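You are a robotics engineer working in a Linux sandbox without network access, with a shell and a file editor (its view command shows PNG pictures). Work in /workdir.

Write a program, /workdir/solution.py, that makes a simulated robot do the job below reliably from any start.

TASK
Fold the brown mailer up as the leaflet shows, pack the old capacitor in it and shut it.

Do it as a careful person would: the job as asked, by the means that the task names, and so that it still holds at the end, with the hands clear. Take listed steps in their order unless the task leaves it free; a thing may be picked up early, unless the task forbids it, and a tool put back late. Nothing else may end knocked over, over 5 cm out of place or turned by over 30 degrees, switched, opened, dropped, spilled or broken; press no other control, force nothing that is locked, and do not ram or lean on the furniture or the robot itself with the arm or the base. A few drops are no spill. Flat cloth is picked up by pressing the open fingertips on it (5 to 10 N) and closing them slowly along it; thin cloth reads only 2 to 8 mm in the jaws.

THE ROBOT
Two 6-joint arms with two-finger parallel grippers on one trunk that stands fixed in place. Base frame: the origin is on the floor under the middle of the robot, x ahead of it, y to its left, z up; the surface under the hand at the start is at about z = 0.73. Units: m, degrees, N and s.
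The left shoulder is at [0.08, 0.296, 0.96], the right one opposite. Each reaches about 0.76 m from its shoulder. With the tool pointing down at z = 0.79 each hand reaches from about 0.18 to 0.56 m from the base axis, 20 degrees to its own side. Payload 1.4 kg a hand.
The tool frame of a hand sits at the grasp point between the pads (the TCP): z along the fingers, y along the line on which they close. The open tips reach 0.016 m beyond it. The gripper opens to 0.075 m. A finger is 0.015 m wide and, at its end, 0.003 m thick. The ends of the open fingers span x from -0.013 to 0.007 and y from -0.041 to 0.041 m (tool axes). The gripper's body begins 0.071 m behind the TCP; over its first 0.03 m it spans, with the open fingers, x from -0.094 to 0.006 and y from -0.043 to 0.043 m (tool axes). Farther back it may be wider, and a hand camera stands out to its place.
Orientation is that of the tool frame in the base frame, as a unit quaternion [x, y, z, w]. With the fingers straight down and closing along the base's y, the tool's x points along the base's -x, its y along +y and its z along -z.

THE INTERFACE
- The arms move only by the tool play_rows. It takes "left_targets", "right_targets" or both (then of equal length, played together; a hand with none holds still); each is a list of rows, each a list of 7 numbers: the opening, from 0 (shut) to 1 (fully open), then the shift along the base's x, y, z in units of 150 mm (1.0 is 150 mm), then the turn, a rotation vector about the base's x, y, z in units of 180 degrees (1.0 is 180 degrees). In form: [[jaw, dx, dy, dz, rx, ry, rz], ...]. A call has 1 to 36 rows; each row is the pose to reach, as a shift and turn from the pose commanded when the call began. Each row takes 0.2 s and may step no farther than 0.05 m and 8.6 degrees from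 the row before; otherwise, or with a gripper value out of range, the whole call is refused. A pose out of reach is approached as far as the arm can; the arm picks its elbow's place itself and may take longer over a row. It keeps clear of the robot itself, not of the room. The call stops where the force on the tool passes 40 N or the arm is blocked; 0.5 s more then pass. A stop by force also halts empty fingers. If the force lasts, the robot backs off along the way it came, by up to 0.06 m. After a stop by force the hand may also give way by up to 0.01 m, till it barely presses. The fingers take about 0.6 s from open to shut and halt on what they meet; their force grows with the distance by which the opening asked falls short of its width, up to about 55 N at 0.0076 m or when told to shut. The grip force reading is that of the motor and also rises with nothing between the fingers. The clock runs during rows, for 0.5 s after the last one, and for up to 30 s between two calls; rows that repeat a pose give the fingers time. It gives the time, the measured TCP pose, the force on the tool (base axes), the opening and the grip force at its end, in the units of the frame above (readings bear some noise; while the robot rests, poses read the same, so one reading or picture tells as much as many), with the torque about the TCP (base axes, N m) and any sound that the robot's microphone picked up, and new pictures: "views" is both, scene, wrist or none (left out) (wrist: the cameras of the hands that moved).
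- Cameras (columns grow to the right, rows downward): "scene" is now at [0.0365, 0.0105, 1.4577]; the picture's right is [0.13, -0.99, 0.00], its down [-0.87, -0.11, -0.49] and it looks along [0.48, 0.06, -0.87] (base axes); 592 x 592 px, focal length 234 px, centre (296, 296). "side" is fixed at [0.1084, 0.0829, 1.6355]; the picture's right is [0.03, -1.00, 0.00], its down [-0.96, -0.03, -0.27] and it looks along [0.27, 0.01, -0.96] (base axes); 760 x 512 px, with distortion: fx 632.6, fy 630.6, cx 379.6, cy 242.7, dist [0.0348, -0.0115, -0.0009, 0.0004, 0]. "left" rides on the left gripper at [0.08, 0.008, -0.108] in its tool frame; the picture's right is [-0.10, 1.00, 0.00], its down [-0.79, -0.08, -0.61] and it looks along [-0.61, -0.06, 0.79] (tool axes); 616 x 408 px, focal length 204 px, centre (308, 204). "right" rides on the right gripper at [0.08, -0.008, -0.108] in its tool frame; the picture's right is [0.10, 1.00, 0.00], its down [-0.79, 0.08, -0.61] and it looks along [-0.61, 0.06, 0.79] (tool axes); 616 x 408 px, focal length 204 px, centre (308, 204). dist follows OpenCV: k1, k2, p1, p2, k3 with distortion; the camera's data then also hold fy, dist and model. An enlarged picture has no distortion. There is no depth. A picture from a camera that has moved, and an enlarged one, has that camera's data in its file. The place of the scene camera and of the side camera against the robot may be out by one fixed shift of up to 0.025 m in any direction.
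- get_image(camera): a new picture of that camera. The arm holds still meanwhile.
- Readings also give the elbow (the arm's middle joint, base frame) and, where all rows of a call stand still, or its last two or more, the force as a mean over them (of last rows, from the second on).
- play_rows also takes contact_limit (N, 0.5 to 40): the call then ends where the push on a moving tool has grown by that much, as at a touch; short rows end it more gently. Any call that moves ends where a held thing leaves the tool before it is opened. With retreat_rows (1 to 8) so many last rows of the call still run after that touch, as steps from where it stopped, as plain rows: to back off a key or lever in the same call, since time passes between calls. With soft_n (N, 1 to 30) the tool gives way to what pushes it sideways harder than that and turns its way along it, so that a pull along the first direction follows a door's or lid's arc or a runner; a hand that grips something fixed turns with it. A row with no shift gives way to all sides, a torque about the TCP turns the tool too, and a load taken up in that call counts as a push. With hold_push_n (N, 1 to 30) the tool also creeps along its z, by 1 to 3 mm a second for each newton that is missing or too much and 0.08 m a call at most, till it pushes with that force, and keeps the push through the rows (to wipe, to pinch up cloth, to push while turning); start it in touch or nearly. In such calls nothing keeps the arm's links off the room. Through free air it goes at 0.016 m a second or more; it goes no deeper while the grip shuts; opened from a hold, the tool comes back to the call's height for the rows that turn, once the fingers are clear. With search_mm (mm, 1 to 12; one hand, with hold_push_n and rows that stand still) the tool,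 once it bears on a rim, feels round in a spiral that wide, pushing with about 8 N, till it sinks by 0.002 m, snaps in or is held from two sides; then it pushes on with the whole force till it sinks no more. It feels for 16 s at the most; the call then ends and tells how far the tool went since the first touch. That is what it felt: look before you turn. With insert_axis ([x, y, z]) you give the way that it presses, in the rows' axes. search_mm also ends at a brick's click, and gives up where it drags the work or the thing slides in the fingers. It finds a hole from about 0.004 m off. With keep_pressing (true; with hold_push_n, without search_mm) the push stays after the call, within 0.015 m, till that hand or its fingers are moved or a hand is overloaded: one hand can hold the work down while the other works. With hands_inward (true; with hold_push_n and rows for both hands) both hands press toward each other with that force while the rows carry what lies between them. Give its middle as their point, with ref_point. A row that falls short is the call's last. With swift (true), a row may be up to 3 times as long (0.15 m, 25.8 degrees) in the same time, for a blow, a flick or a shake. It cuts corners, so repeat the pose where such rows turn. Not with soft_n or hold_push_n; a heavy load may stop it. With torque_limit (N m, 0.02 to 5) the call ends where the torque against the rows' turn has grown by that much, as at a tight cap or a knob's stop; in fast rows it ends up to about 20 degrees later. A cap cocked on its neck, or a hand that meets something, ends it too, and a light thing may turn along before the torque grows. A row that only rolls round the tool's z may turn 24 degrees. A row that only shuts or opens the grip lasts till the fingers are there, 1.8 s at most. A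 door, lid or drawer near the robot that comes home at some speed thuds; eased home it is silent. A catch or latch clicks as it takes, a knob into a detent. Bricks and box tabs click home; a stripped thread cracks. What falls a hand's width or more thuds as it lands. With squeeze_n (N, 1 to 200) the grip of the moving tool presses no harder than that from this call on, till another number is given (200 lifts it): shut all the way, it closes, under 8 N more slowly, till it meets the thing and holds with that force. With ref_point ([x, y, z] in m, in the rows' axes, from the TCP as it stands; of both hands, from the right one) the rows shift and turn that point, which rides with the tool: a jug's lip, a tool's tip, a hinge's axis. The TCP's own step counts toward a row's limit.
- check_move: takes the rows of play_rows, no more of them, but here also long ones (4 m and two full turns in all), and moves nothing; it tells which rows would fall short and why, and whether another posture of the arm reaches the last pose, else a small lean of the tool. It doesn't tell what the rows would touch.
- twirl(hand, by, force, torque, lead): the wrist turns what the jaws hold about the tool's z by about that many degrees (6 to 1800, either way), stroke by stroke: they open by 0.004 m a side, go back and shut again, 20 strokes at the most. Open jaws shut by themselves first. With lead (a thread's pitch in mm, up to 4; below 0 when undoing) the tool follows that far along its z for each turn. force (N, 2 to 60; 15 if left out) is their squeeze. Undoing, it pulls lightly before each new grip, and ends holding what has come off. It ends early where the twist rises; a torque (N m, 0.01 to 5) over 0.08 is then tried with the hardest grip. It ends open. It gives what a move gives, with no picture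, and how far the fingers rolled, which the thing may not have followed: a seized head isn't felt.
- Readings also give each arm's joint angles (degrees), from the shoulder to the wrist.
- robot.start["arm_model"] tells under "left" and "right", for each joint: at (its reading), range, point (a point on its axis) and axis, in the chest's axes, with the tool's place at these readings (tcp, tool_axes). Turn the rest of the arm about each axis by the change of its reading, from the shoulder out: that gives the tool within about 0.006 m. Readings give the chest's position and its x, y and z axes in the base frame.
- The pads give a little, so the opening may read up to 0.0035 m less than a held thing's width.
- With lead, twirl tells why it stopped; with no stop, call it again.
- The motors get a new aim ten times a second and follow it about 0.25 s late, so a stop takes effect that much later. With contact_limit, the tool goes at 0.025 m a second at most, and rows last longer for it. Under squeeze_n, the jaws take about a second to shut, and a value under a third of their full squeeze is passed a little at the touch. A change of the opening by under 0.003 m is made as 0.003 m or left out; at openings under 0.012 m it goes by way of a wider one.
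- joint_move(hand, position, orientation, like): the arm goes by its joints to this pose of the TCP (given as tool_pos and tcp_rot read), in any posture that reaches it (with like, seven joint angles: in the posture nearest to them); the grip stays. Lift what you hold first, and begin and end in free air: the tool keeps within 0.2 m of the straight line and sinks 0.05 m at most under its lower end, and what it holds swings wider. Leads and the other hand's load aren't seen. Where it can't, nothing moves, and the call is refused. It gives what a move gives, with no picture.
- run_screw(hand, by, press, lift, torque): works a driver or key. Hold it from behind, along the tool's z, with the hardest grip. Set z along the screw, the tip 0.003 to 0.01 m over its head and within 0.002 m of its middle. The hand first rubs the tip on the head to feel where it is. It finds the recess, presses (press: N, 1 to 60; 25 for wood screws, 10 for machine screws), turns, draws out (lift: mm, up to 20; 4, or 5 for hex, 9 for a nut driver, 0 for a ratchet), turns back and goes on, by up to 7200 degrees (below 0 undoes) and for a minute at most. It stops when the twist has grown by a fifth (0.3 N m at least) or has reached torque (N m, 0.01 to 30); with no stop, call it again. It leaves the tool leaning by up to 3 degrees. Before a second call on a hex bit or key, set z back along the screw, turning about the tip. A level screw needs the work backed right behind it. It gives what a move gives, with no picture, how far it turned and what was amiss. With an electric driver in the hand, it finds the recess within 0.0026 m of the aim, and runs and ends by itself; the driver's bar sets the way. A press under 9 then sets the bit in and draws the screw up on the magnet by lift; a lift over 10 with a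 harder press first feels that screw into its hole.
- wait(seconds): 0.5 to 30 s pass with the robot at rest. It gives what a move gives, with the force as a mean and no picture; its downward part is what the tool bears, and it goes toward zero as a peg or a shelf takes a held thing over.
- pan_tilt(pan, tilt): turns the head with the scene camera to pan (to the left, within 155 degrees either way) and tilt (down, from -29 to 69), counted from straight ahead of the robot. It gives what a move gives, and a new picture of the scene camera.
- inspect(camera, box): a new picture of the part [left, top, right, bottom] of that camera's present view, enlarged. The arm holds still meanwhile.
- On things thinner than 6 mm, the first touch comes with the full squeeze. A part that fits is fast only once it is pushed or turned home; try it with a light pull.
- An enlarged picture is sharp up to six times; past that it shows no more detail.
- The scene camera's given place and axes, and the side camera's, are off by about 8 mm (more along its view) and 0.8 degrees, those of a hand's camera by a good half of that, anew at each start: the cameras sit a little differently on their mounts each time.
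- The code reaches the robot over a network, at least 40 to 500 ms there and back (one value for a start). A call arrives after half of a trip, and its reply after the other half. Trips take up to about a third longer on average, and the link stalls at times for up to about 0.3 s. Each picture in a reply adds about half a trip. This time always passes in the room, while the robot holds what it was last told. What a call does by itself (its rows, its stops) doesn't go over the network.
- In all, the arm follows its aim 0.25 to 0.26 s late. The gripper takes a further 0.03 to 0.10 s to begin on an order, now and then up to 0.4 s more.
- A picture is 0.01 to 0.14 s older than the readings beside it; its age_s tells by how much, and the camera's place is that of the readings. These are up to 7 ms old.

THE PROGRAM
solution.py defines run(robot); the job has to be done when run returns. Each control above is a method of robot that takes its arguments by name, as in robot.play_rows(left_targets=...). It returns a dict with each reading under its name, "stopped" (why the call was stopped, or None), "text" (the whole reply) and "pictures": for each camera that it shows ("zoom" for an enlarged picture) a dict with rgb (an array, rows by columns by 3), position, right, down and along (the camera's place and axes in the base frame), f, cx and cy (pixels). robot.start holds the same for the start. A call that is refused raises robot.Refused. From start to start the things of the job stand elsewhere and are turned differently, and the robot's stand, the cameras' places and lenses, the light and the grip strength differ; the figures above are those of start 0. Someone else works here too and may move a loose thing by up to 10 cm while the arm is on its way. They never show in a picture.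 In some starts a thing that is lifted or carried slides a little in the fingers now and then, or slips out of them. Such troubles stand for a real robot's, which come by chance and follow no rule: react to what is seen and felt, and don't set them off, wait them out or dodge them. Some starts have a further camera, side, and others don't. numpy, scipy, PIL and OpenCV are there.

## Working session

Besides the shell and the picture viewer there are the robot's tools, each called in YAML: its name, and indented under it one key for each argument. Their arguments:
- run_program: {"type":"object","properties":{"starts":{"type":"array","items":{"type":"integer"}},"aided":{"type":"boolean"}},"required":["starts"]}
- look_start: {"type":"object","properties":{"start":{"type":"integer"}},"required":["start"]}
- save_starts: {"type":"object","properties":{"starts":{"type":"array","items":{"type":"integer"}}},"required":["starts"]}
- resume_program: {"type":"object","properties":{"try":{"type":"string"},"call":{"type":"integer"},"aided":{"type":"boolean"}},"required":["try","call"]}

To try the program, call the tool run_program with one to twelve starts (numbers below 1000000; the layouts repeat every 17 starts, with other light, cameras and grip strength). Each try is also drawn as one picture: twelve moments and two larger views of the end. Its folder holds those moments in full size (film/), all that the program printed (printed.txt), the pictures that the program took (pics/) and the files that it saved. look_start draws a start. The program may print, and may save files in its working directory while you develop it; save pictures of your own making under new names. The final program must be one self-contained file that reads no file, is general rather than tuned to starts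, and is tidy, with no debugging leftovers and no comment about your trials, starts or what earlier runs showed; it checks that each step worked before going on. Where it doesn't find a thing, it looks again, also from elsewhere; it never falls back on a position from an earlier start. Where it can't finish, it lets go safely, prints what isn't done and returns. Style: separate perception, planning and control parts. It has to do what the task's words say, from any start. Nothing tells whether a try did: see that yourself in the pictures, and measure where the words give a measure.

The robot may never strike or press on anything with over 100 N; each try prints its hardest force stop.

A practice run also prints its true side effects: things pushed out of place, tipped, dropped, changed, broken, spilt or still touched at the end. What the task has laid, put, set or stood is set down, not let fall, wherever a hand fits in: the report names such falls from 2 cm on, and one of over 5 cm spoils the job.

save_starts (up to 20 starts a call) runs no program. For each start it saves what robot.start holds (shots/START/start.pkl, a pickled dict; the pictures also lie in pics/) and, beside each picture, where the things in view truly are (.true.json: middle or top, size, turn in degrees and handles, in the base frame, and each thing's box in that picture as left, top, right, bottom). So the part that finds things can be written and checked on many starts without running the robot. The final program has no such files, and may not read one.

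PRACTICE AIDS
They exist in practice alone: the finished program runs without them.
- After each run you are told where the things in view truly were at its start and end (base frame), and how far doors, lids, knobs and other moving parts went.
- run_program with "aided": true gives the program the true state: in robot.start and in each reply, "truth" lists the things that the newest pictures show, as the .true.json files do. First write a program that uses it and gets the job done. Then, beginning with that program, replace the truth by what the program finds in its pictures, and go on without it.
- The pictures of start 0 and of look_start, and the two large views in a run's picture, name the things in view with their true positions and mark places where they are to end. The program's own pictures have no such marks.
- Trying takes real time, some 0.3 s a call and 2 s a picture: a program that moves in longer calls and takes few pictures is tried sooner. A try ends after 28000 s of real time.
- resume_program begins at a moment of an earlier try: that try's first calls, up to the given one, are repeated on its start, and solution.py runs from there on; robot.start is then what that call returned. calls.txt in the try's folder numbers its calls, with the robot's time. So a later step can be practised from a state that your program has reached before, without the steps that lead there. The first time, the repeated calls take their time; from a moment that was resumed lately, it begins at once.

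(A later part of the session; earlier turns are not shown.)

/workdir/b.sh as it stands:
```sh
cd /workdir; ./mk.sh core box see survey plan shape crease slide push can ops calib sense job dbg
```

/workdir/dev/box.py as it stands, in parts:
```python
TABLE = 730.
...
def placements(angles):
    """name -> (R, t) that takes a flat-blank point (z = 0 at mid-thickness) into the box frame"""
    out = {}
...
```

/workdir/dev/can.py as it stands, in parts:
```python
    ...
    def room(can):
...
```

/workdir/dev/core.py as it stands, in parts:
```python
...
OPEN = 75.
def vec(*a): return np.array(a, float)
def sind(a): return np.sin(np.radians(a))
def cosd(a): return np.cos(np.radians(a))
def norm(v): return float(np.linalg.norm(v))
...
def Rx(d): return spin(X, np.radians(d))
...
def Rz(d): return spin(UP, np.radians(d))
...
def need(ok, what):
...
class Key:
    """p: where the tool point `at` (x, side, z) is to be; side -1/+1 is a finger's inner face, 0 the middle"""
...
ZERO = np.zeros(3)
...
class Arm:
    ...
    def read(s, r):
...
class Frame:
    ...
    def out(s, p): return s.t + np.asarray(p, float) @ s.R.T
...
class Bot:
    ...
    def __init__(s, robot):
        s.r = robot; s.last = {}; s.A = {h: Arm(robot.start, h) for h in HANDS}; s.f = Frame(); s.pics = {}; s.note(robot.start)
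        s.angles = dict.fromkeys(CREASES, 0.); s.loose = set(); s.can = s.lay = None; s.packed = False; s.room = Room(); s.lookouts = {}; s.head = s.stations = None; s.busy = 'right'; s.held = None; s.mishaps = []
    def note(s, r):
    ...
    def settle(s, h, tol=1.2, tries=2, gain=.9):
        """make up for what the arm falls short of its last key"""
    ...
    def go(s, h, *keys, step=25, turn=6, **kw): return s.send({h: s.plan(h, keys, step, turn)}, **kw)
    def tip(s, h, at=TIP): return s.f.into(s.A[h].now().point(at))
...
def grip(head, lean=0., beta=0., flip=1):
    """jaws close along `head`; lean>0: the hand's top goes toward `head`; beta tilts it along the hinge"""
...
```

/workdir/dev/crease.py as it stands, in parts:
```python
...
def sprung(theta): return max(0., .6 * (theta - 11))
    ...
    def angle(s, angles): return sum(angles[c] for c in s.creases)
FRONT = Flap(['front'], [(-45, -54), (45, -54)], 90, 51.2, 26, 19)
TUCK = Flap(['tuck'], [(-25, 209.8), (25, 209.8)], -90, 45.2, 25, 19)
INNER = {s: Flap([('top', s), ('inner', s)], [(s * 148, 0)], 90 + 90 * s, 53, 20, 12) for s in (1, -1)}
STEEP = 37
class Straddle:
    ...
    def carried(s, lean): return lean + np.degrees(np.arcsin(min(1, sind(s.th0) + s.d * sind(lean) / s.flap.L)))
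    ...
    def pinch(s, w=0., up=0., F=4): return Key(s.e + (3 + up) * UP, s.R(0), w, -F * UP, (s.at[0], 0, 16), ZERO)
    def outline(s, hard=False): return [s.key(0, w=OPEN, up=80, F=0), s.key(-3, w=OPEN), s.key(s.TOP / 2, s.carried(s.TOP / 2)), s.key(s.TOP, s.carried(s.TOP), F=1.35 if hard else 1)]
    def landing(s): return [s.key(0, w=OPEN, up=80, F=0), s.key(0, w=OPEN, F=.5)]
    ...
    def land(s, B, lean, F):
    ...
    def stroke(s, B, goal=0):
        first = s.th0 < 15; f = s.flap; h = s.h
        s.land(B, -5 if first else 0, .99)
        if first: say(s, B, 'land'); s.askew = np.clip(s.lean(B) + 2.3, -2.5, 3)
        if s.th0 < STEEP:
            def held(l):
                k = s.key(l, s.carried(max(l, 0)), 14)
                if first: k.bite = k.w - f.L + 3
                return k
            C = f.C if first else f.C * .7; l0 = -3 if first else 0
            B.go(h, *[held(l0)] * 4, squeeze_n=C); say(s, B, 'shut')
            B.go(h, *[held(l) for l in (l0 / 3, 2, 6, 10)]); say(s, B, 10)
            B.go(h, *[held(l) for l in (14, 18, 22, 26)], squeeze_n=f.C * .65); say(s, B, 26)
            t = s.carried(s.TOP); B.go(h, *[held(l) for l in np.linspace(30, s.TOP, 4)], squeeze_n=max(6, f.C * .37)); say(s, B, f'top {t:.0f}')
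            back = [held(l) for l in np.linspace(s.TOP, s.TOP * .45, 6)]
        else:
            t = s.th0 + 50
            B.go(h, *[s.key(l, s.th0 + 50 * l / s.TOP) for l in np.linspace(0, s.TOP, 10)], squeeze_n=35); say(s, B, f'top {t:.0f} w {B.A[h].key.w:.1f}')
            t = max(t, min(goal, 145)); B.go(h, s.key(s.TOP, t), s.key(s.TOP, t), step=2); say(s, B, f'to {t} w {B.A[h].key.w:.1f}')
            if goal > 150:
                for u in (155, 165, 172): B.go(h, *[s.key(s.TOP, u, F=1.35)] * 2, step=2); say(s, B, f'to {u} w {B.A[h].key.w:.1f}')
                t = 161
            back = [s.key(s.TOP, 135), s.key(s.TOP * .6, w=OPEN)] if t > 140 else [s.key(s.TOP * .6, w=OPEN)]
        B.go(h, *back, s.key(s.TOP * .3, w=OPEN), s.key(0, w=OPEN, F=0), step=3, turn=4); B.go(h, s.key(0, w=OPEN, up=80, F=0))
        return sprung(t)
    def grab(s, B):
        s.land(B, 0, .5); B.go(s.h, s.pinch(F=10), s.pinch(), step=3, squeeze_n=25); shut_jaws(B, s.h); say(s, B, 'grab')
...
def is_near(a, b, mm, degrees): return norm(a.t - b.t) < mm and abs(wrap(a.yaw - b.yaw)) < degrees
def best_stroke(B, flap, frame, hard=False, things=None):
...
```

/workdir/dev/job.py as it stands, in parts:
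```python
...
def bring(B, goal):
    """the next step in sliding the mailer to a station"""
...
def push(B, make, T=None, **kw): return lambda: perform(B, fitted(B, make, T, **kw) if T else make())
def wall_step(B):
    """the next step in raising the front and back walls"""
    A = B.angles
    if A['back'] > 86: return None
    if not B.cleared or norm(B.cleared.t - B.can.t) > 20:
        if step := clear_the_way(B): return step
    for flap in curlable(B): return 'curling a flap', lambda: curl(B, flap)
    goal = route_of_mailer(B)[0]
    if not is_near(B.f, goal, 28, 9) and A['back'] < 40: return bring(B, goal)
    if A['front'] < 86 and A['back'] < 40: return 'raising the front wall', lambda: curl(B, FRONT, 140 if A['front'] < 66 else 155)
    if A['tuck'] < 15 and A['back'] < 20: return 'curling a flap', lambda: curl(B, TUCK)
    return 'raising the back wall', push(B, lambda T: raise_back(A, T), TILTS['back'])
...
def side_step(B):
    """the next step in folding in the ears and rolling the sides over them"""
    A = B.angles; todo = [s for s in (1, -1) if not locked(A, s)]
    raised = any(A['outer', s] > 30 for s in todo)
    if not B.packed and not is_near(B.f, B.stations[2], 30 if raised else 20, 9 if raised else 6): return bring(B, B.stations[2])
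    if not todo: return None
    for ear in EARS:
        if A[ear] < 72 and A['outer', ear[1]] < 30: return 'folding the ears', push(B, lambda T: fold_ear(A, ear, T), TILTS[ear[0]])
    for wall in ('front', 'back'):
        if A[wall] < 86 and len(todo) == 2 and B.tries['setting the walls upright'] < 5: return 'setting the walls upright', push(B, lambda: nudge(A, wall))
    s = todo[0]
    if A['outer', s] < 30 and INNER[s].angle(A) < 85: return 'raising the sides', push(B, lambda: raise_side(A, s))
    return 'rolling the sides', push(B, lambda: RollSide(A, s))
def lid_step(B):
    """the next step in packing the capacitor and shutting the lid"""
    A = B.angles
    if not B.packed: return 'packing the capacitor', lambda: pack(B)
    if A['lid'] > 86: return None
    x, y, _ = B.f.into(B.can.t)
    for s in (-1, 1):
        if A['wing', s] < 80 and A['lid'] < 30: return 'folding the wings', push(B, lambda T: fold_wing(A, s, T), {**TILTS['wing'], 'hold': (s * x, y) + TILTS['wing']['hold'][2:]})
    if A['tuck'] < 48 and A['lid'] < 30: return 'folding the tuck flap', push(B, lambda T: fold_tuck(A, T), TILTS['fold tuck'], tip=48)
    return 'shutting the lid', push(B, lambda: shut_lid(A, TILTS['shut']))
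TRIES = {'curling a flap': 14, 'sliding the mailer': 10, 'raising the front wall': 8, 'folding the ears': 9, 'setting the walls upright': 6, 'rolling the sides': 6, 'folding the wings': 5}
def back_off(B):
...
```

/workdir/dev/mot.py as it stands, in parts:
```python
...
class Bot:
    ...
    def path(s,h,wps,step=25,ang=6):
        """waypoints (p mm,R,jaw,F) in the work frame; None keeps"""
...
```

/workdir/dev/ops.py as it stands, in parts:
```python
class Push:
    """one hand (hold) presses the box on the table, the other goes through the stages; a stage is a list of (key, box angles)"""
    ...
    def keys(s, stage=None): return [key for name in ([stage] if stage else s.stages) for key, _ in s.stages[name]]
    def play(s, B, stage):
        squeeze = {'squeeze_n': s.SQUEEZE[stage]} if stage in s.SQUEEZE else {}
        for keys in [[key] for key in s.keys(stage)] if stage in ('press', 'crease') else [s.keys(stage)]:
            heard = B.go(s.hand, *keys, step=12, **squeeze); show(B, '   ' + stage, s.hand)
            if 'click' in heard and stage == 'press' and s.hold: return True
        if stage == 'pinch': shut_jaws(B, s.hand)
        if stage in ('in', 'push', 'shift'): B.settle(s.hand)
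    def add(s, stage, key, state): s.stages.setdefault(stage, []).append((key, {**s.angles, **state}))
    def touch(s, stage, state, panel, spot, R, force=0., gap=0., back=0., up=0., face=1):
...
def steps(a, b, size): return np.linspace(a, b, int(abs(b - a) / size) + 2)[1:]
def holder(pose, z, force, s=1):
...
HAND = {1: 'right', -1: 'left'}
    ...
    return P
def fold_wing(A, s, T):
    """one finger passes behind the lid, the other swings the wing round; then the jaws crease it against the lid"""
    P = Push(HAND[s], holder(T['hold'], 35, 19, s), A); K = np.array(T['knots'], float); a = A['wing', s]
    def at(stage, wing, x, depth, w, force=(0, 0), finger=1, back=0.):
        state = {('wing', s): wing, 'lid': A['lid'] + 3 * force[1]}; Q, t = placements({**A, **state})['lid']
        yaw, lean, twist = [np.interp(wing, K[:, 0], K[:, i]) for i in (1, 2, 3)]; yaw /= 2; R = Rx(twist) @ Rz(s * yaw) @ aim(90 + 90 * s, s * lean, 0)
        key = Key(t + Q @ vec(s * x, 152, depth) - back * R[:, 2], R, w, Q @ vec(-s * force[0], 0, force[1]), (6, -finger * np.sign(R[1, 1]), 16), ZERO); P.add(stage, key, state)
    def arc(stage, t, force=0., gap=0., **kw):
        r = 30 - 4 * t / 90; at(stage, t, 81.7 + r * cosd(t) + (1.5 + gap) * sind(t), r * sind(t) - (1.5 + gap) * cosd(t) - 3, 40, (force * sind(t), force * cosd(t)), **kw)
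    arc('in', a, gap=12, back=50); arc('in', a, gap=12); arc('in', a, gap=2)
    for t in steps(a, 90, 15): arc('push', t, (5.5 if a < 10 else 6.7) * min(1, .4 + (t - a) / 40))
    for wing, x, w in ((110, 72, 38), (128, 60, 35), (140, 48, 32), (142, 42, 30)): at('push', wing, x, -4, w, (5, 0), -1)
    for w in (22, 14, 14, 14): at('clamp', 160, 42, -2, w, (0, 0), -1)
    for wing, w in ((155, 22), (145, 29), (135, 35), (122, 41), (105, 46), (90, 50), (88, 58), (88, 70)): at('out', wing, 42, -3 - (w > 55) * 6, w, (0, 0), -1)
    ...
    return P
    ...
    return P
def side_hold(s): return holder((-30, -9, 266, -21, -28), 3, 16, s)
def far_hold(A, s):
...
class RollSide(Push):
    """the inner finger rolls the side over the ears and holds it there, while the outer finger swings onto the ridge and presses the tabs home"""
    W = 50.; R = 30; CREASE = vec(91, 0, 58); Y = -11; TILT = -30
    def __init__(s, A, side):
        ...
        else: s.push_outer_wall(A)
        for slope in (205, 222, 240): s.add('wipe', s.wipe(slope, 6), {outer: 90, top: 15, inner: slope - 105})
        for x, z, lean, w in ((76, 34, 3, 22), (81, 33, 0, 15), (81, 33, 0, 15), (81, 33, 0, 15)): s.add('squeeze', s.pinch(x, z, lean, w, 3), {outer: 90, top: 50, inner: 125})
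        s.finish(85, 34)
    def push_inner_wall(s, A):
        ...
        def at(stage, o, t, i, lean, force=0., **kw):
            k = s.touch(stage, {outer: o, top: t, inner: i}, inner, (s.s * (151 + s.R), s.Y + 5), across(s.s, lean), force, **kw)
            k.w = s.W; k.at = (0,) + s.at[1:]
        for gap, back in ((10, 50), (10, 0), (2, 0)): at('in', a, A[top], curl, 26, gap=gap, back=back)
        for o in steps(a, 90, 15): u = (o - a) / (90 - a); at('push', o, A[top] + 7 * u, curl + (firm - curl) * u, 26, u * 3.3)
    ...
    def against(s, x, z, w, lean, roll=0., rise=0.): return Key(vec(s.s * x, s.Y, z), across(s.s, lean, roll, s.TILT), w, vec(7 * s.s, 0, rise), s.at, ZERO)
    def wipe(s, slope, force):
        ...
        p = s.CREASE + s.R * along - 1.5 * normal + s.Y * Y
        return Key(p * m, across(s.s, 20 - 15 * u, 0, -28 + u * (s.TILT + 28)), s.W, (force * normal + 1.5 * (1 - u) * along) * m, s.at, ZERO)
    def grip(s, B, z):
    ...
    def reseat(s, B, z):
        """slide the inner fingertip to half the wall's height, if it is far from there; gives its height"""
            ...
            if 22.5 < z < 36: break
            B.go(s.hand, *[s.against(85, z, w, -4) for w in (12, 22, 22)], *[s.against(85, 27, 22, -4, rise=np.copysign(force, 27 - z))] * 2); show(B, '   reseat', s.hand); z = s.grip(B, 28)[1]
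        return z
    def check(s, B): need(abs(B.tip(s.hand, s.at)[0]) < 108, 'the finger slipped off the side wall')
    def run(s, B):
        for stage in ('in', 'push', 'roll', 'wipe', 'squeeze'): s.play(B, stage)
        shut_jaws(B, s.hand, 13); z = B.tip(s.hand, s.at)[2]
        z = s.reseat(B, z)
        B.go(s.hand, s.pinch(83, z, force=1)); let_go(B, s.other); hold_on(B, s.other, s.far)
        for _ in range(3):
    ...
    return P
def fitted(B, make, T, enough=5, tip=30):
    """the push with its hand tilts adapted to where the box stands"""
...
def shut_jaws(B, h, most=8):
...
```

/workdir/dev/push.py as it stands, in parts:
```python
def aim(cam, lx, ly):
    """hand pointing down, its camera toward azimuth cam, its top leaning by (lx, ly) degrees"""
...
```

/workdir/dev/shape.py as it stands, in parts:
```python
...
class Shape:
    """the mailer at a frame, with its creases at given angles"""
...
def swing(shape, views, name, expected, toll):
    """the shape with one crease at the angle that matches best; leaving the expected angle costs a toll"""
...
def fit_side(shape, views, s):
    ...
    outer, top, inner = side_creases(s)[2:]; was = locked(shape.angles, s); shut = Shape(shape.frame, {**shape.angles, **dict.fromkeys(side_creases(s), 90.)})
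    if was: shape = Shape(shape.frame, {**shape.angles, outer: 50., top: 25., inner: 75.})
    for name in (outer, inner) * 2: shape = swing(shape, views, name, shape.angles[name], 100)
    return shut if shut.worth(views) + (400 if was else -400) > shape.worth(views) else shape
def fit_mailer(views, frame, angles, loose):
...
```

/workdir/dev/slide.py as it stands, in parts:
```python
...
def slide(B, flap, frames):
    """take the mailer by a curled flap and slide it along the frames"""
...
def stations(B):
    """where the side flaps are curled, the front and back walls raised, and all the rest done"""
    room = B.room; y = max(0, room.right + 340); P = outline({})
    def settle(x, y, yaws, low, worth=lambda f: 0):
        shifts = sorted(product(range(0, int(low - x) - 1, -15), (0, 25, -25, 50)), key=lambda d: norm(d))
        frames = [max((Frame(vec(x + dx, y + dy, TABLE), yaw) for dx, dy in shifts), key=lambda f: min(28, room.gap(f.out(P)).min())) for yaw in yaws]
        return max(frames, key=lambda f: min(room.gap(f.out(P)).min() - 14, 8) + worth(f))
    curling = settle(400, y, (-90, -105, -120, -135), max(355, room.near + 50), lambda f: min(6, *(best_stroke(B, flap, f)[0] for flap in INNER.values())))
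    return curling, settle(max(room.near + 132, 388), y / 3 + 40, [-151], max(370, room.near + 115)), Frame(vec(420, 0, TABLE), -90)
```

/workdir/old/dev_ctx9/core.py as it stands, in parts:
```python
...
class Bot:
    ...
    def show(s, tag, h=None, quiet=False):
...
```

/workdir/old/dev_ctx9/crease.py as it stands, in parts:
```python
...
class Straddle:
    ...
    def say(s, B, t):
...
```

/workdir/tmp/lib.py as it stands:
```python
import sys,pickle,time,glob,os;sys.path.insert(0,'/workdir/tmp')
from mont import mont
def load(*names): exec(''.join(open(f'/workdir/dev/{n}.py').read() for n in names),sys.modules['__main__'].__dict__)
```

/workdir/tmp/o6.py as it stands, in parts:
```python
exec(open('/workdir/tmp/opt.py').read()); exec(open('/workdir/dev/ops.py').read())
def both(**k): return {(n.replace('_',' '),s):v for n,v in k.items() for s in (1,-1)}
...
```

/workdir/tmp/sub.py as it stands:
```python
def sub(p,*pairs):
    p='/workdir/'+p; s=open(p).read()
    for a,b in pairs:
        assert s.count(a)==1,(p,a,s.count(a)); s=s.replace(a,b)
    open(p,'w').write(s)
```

View /workdir/tmp/a.png

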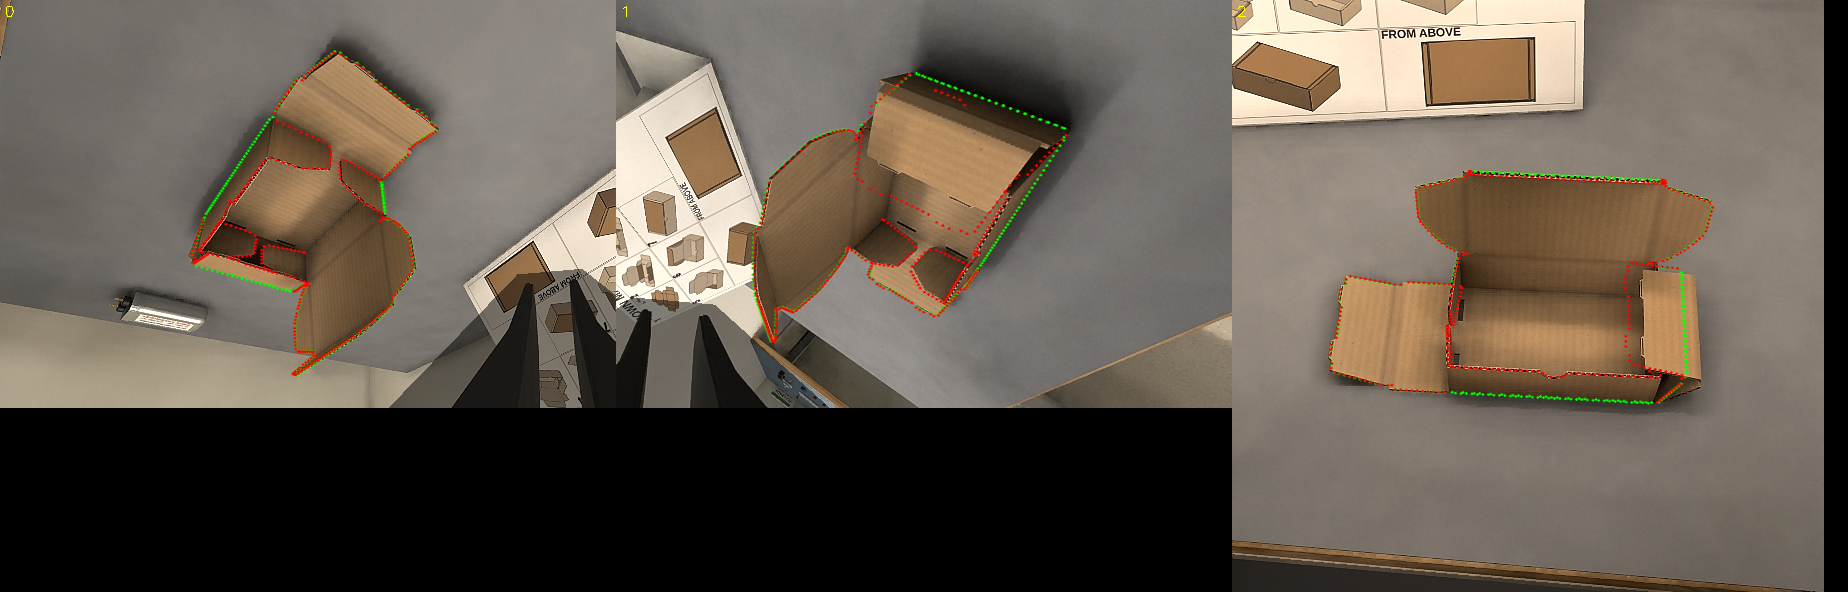

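```bash
cd /workdir && cat > tmp/f1.py <<'E'
import sys; sys.path.insert(0,'/workdir/tmp')
from sub import sub
# ---- perception of an open side
sub('dev/shape.py',("""    if was: shape = Shape(shape.frame, {**shape.angles, outer: 50., top: 25., inner: 75.})
    for name in (outer, inner) * 2: shape = swing(shape, views, name, shape.angles[name], 100)
""","""    def settled(guess):
        for name in (outer, inner) * 2: guess = swing(guess, views, name, guess.angles[name], 100)
        return guess
    rolled = [Shape(shape.frame, {**shape.angles, outer: o, top: t, inner: i}) for o in range(10, 85, 10) for t, i in ((3, 50), (3, 70), (3, 90), (35, 60), (35, 80))]
    rolled = max(map(settled, sorted(rolled, key=lambda guess: -guess.worth(views))[:3]), key=lambda guess: guess.worth(views))
    if was or rolled.worth(views) > (shape := settled(shape)).worth(views) + 150: shape = rolled
"""))
# ---- first strokes
sub('dev/crease.py',
("90, 51.2, 26, 19)","90, 51.2, 26, 22)"),("-90, 45.2, 25, 19)","-90, 45.2, 25, 22)"),("90 + 90 * s, 53, 20, 12)","90 + 90 * s, 53, 23, 15)"),
("s.key(-3, w=OPEN), s.key(s.TOP / 2","s.key(-3, w=OPEN), s.key(s.TOP / 2"),
("""        s.land(B, -5 if first else 0, .99)""","""        s.land(B, -4 if first else 0, .99); slipped = False"""),
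("""            C = f.C if first else f.C * .7; l0 = -3 if first else 0
""","""            C = f.C * min(1.36, 1 + .12 * B.slips[f]) if first else f.C * .65; l0 = -3 if first else 0
"""),
("""            B.go(h, *[held(l) for l in (14, 18, 22, 26)], squeeze_n=f.C * .65); say(s, B, 26)
            t = s.carried(s.TOP); B.go(h, *[held(l) for l in np.linspace(30, s.TOP, 4)], squeeze_n=max(6, f.C * .37)); say(s, B, f'top {t:.0f}')
            back = [held(l) for l in np.linspace(s.TOP, s.TOP * .45, 6)]
""","""            B.go(h, *[held(l) for l in (14, 18, 22, 26)], squeeze_n=C * .65 if first else f.C * .56); say(s, B, 26)
            slipped = first and B.A[h].opening < f.L - 1 and B.last[h + '_grasp_force'] < 3
            t = s.carried(s.TOP); B.go(h, *[held(l) for l in np.linspace(30, s.TOP, 4)], squeeze_n=max(6, f.C * .32)); say(s, B, f'top {t:.0f}')
            back = [held(l) for l in np.linspace(s.TOP, s.TOP * .45, 6)]
"""),
("""        return sprung(t)
""","""        B.slips[f] += slipped; need(not slipped, 'the finger slipped off the flap')
        return sprung(t)
"""))
sub('dev/core.py',("s.held = None; s.mishaps = []","s.held = None; s.mishaps = []; s.slips = Counter()"))
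# ---- stations
sub('dev/slide.py',("""    def settle(x, y, yaws, low, worth=lambda f: 0):
        shifts = sorted(product(range(0, int(low - x) - 1, -15), (0, 25, -25, 50)), key=lambda d: norm(d))
        frames = [max((Frame(vec(x + dx, y + dy, TABLE), yaw) for dx, dy in shifts), key=lambda f: min(28, room.gap(f.out(P)).min())) for yaw in yaws]
        return max(frames, key=lambda f: min(room.gap(f.out(P)).min() - 14, 8) + worth(f))
    curling = settle(400, y, (-90, -105, -120, -135), max(355, room.near + 50), lambda f: min(6, *(best_stroke(B, flap, f)[0] for flap in INNER.values())))
    return curling, settle(max(room.near + 132, 388), y / 3 + 40, [-151], max(370, room.near + 115)), Frame(vec(420, 0, TABLE), -90)""",
"""    def gap(f): return room.gap(f.out(P)).min()
    def around(x, y, low, yaw, aside=(0, 25, -25, 50)):
        return [Frame(vec(x + dx, y + dy, TABLE), yaw) for dx, dy in sorted(product(range(0, int(low - x) - 1, -15), aside), key=norm)]
    places = [(min(gap(f) - 14, 8) - norm(f.t[:2] - (400, y)) / 100 - abs(yaw + 105) / 30, f) for yaw in range(-60, -151, -15) for f in around(415, y, max(355, room.near + 50), yaw, (0, 25, -25, 50, 75))]
    best = -99, None
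    for worth, f in sorted(places, key=lambda o: -o[0])[:40]:
        if worth + 7 <= best[0]: break
        best = max(best, (worth + min(7, *(best_stroke(B, flap, f)[0] for flap in INNER.values())), f), key=lambda o: o[0])
    walls = max(around(max(room.near + 132, 388), y / 3 + 40, max(370, room.near + 115), -151), key=lambda f: min(28, gap(f)))
    return best[1], walls, Frame(vec(420, 0, TABLE), -90)"""))
sub('dev/job.py',
("""    if not is_near(B.f, goal, 28, 9) and A['back'] < 40: return bring(B, goal)
""","""    if (goal is B.stations[0] or not is_near(B.f, goal, 28, 9)) and A['back'] < 40: return bring(B, goal)
"""),
("""        if A[wall] < 86 and len(todo) == 2 and B.tries['setting the walls upright'] < 5:""","""        if not 79 < A[wall] < 89 and len(todo) == 2 and B.tries['setting the walls upright'] < 3 + 2 * B.tries['rolling the sides']:"""),
("'setting the walls upright': 6,","'setting the walls upright': 15,"),
("""    if A['lid'] > 86: return None
""","""    if A['lid'] > 88 or A['lid'] > 84 and B.tries['pressing the lid home']: return None
    if A['lid'] > 72: return 'pressing the lid home', push(B, lambda: press_lid(A))
"""))
# ---- pushes
s=open('dev/ops.py').read()
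a=s.index('def fold_wing('); b=s.index('def side_hold(')
s=s[:a]+'''class FoldWing(Push):
    """one finger passes behind the lid, the other swings the wing round; then the jaws crease it against the lid"""
    def __init__(s, A, side, T):
        super().__init__(HAND[side], holder(T['hold'], 35, 19, side), A); s.s = side; s.knots = np.array(T['knots'], float); s.start = a = A['wing', side]
        for gap, back in ((12, 50), (12, 0), (2, 0)): s.add('in', *s.arc(a, gap=gap, back=back))
        for t in steps(a, 90, 15): s.add('swing', *s.arc(t, 4.5))
        for key in s.onward(5): s.add('push', *key)
        for w in (22, 14, 14, 14): s.add('clamp', *s.at(160, 42, -2, w))
        for wing, w in ((155, 22), (145, 29), (135, 35), (122, 41), (105, 46), (90, 50), (88, 58), (88, 70)): s.add('out', *s.at(wing, 42, -3 - (w > 55) * 6, w))
        s.add('out', *s.at(88, 80, -10, 70)); s.add('out', *s.at(88, 100, -10, 70, back=30))
    def at(s, wing, x, depth, w, force=(0, 0), finger=-1, back=0., give=0.):
        """key and state for the front (1) or rear (-1) finger at x and a depth before the lid, which has given way by some degrees"""
        state = {('wing', s.s): wing, 'lid': s.angles['lid'] + give}; Q, t = placements({**s.angles, **state})['lid']
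        yaw, lean, twist = [np.interp(wing, s.knots[:, 0], s.knots[:, i]) for i in (1, 2, 3)]; R = Rx(twist) @ Rz(s.s * yaw / 2) @ aim(90 + 90 * s.s, s.s * lean, 0)
        return Key(t + Q @ vec(s.s * x, 152, depth) - back * R[:, 2], R, w, Q @ vec(-s.s * force[0], 0, force[1]), (6, -finger * np.sign(R[1, 1]), 16), ZERO), state
    def arc(s, t, force=0., gap=0., back=0.):
        r = 29 - 4 * t / 90; load = min(1, .4 + (t - s.start) / 40) * (force > 0); off = 1.5 + gap
        return s.at(t, 81.7 + r * cosd(t) + off * sind(t), r * sind(t) - off * cosd(t) - 3, 40, force * load * vec(sind(t), cosd(t)), 1, back, 7 * load * cosd(t))
    def onward(s, force): return [s.at(wing, x, -4, w, (force, 0)) for wing, x, w in ((110, 72, 35), (128, 60, 33), (140, 48, 31), (142, 42, 30))]
    def run(s, B):
        s.play(B, 'in'); force = 4.2
        for t in steps(s.start, 90, 15):
            for _ in range(3):
                key = s.arc(t, force)[0]; B.go(s.hand, key, step=12); lag = (key.p - B.tip(s.hand, key.at)) @ key.F / norm(key.F); show(B, f'   swing {t:.0f} {force:.1f}', s.hand)
                force = np.clip(force + np.clip(.13 * lag, -.8, 1.2), 2.5, 10)
                if lag < 7: break
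        s.stages['push'] = s.onward(np.clip(force, 4.5, 8))
        for stage in ('push', 'clamp', 'out'): s.play(B, stage)
def nudge(A, wall, s=1, goal=85):
    """a fingertip sets a wall just short of upright: the front wall itself, the back wall by a wing of the lid"""
    P = Push(HAND[s], side_hold(s), A); a = A[wall]; face = 1 if a < goal else -1
    panel, spot, force, R = (('wing', s), (s * 108, 166), .7, aim(90 + s * 177, s * 44, -4)) if wall == 'back' else ('front', (s * 62, -94), 1.2, aim(90 + s * 250, s * 32, -18))
    def at(stage, t, force=0., **kw): P.touch(stage, {wall: t}, panel, spot, R, force, face=face, **kw)
    at('in', a, gap=13, back=65); at('in', a, gap=13); at('push', a, gap=3); at('push', goal, force * (face > 0)); at('push', goal, force * (face > 0))
    at('out', goal, gap=15); at('out', goal, gap=15, back=65)
    return P
'''+s[b:]
open('dev/ops.py','w').write(s)
sub('dev/job.py',("fold_wing(A, s, T)","FoldWing(A, s, T)"))
sub('dev/ops.py',
("""        for slope in (205, 222, 240): s.add('wipe', s.wipe(slope, 6), {outer: 90, top: 15, inner: slope - 105})
""","""        for slope in s.SLOPES: s.add('wipe', s.wipe(slope, 6), {outer: 90, top: 15, inner: slope - 105})
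"""),
("Y = -11; TILT = -30","Y = -11; TILT = -30; SLOPES = (205, 214, 224, 240)"),
("""            k.w = s.W; k.at = (0,) + s.at[1:]
""","""            k.w = s.W; k.at = (0,) + s.at[1:]; slope = o + t + i; k.F = k.F + np.interp(slope, (120, 170), (0, .45)) * force * vec(s.s * cosd(slope), 0, sind(slope))
"""),
("(force * normal + 1.5 * (1 - u) * along) * m","force * (normal + np.interp(slope, (222, 240), (.5, .1)) * along) * m"),
("""B.go(s.hand, *[s.against(85, z, w, -4) for w in (12, 22, 22)], *[s.against(85, 27, 22, -4, rise=np.copysign(force, 27 - z))] * 2); show(B, '   reseat', s.hand); z = s.grip(B, 28)[1]""",
 """B.go(s.hand, *[s.against(85, z, w, -4) for w in (12, 22, 22)], *[s.against(85, 27, 22, -4, rise=np.copysign(force, 27 - z))] * 2); show(B, '   reseat', s.hand)
            s.check(B); z = s.grip(B, 28)[1]"""),
("""        for stage in ('in', 'push', 'roll', 'wipe', 'squeeze'): s.play(B, stage)
        shut_jaws(B, s.hand, 13); z = B.tip(s.hand, s.at)[2]
        z = s.reseat(B, z)
""","""        for stage in ('in', 'push', 'roll'): s.play(B, stage)
        for force in (6, 8):
            s.check(B); B.go(s.hand, *[s.wipe(slope, force) for slope in s.SLOPES], step=12); show(B, '   wipe', s.hand)
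            s.check(B); s.play(B, 'squeeze'); shut_jaws(B, s.hand, 13); z = B.tip(s.hand, s.at)[2]
            if z < 41 and B.A[s.hand].opening < 16: break
        need(B.A[s.hand].opening < 16, 'the side wall did not roll up'); s.check(B); z = s.reseat(B, z)
"""),
("""def fitted(B, make""",'''def press_lid(A):
    """a fingertip presses on the front of a lid that is nearly shut"""
    P = Push('right', None, A); R = aim(0, 20, 0)
    def at(stage, lid, force=0., **kw): P.touch(stage, {'lid': lid}, 'lid', (0, 190), R, force, **kw)
    at('in', A['lid'], gap=60); at('in', A['lid'], gap=8)
    for lid, force in ((A['lid'], 0), ((A['lid'] + 90) / 2, 8), (90, 14), (91, 22), (91, 22)): at('push', lid, force)
    at('out', 90, 8); at('out', 90); at('out', 90, gap=60)
    return P
def fitted(B, make'''),
("        if stage in ('in', 'push', 'shift'): B.settle(s.hand)","        if stage in ('in', 'push', 'shift') and norm(s.keys(stage)[-1].F) < 20: B.settle(s.hand)"))
E
python3 tmp/f1.py && ./b.sh && cd tmp && export OMP_NUM_THREADS=1 && python3 d3.py 078_start56 22 23 25 26; python3 d3.py 078_start49 21 24 26 27; python3 d3.py 078_start44 20 22 24 28 29 31
```

```text
22 setting the walls upright 0.9 0.1 1.0s 0.6,0.9 0.2 rwt=3-2 riw=40+3 lwt=0-3 liw=26+4
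23 rolling the sides 0.87 0.1 1.7s 1.0,1.1 0.4 tf=46+3 rfe=88-64 rbe=77+2 rlw=1+3 lwt=0-3 liw=26+3
25 rolling the sides 0.92 0.1 1.8s 0.1,0.6 -0.0 tf=46+3 rbe=88-2 row=9+3 rwt=36-33 riw=59+30 low=4-2 lwt=0-2 liw=26+5
26 sliding the mailer 0.88 0.1 1.0s 0.2,0.7 0.3 tf=46+4 row=10+3 rwt=36-32 riw=59+29 low=4-2 lwt=0-2 liw=26+6
21 raising the sides 0.88 0.1 1.8s 1.3,1.4 0.1 rfe=82-2 rwt=1-5 riw=44+5 lfe=85-2 lwt=0-7 liw=23+5
24 rolling the sides 0.94 0.1 1.7s 0.8,0.8 -0.3 rfe=88+3 rbe=84-2 rwt=40-4 riw=76+4 lfe=85-3 lwt=0-7 liw=23+5
26 rolling the sides 0.93 0.1 1.3s 0.8,1.1 -0.4 rwt=86+4 riw=93-3 lfe=85-3 lwt=0-7 liw=23+6
27 raising the sides 0.93 0.1 1.5s 1.2,1.0 0.1 rwt=86+4 riw=93-3 lfe=87-2 lwt=-0-6 liw=20+6
20 raising the sides 0.96 0.1 1.9s 0.7,0.4 0.1 rwt=0+5 riw=25-3 lwt=-0-7 liw=48+6
22 rolling the sides 0.94 0.1 1.7s 0.5,0.5 0.0 rbe=87+3 lfe=88-2 lwt=0-7 liw=48+6
24 rolling the sides 0.96 0.1 1.7s 0.9,0.5 -0.2 row=21-5 rwt=1+33 riw=83-28 lwt=0-7 liw=48+6
28 rolling the sides 0.98 0.1 1.7s 0.3,0.3 -0.2 rwt=-1+2 lwt=0-7 liw=48+6
29 rolling the sides 0.95 0.1 1.7s 1.0,0.8 -0.2 row=34-4 rwt=2+31 riw=83-28 lwt=0-7 liw=48+6
31 rolling the sides 0.96 0.1 1.8s 0.2,0.2 -0.1 rfe=71-3 rwt=-0+2 lwt=0-7 liw=48+7
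```

```bash
cd /workdir; ls; wc -l dev/*.py; cat tmp/dry.py
```

```text
b.sh
dev
mk.sh
old
pics
runs
s.sh
shots
solution.py
st.sh
start0
tmp
v.sh
    32 dev/acts.py
    63 dev/base.py
    98 dev/box.py
    48 dev/calib.py
    61 dev/can.py
   211 dev/core.py
    81 dev/crease.py
    27 dev/curl0.py
    28 dev/curl1.py
    86 dev/dbg.py
    19 dev/e1.py
    29 dev/e10.py
     5 dev/e2.py
    42 dev/e3.py
    19 dev/e4.py
    13 dev/e5.py
    15 dev/e6.py
    29 dev/e7.py
    18 dev/e8.py
    32 dev/e9.py
    52 dev/flat.py
    94 dev/job.py
    38 dev/kin.py
   108 dev/mot.py
   264 dev/ops.py
   101 dev/plan.py
    28 dev/push.py
    60 dev/see.py
    56 dev/sense.py
    15 dev/setup12.py
   140 dev/shape.py
    77 dev/slide.py
    62 dev/survey.py
    12 dev/truesense.py
  2063 total
# dry run of the job against a perfect fake robot: tmp/dry.py start...
from lib import *
import json, io
load(*'core box see survey plan shape crease slide push can ops calib job dbg'.split())
LAY={0:(.35,.159,-133,.317,-.072),1:(.527,.273,144,.43,-.101),2:(.372,.198,178,.529,-.173)}
class Fake:
    class Refused(Exception): pass
    def __init__(s,st):
        s.start=st; s.K={h:Chain(st,h) for h in HANDS}; s.q={h:np.radians(st[h+'_joint angles'])[Chain.USED] for h in HANDS}; s.t=0; s.w=dict(left=.075,right=.075); s.thing=0
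    def rep(s):
        r=dict(text='click',stopped=None,time_s=s.t); s.t+=.7
        for h in HANDS:
            p,R=s.K[h].fk(s.q[h]); r[h+'_tool_pos']=p/1000; r[h+'_tcp_rot']=Rotation.from_matrix(R).as_quat(); r[h+'_joint angles']=np.insert(np.degrees(s.q[h]),2,0); r[h+'_opening']=max(s.w[h],.0518 if h=='right' and ('capac' in DBG.step) else .003); r[h+'_grasp_force']=0
        return r
    def joint_move(s,hand,position,orientation,like):
        s.q[hand]=s.K[hand].ik(np.array(position)*1000,Rotation.from_quat(orientation).as_matrix(),np.radians(like)[Chain.USED])[0]; s.t+=2; return s.rep()
    def play_rows(s,**k):
        for h in HANDS:
            p0,R0=s.K[h].fk(s.q[h])
            for row in k.get(h+'_targets',[]):
                row=np.array(row); s.t+=.2; s.w[h]=row[0]*.075; s.q[h],e=s.K[h].ik(p0+row[1:4]*150,expm(row[4:]*np.pi)@R0,s.q[h])
                if e>1: debug('LIMIT',h,np.degrees(s.q[h]).round())
        return s.rep()
    def __getattr__(s,n): return lambda **k:s.rep()
def show(*a): pass
def say(*a): pass
RollSide.check=lambda s,B:None
def can_from_hand(B): return B.can
def confirm(B): pass
def sense(B):
    home(B,B.busy); home(B)
    if 'sliding' in DBG.step: B.f=Frame(B.f.t+np.r_[rng.normal(0,6,2),0],B.f.yaw+rng.normal(0,2))
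    elif B.phase==1: B.f=Frame(B.f.t+np.r_[rng.normal(0,1.5,2),0],B.f.yaw+rng.normal(-.7,1))
    A=B.angles
    if 'packing' in DBG.step: B.can=Frame(B.f.t,B.f.yaw); B.packed=True
    if 'curling' in DBG.step or 'front wall' in DBG.step:
        for flap in list(INNER.values())+[FRONT,TUCK]:
            if flap.creases[-1] in B.loose: A[flap.creases[-1]]-=4*(flap.angle(A)<40)
    if 'the lid' in DBG.step: A['lid']=91
    B.loose=set(); debug(f'   = {fmt(B.f.t[:2])} yaw {B.f.yaw:.1f} can {fmt(B.can.t)}', ' '.join(f'{SHORT[k]}={a:.0f}' for k, a in B.angles.items() if abs(a) > 2))
def calibrate(B):
    for h in HANDS:
        e=rng.normal(0,1,17)*vec(.2,.2,.2,2,1.5,2,0,3,3,.3,.3,3,3,3,.3,.3,.3); e[6]=3.9*e[3]; a=B.A[h]; a.correct(e); a.reach=Reach(a); a.resync(); B.jm(h,ASIDE[h].p,ASIDE[h].R)
    T={t['name'].replace('brown mailer','').strip():t for f in glob.glob(f'/workdir/shots/{sid}/pics/*.true.json') for t in json.load(open(f))['things']}
    DBG.T.update(T); B.f=true_frame(T); B.can=true_can(); DBG.T.clear()
    pic=B.r.start['pictures']['scene']; V=View(pic,*camera_of(pic)); near,right,leaf=ROOMS[sid]
    B.room=Room(near,right,(AREA.x>leaf)&(AREA.y>-100)); B.stations=stations(B); debug('room',near,right,[(f.t[:2].round().tolist(), f.yaw) for f in B.stations])
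    for h in HANDS:
        for key in calibration_poses(B,h,7): move(B,h,key)
        move(B,h,ASIDE[h])
ROOMS=pickle.load(open('/workdir/tmp/rooms.pkl','rb'))
os.chdir('/workdir/tmp')
for sid in map(int,sys.argv[1:]):
    rng=np.random.default_rng(sid); DBG.log=open(f'/workdir/tmp/dry{sid}.txt','w'); DBG.t0=time.time(); DBG.step=''; print(sid,end=' ',flush=True)
    try: run(Fake(pickle.load(open(f'/workdir/shots/{sid}/start.pkl','rb'))))
    except Exception: print(traceback.format_exc()[-900:])
```

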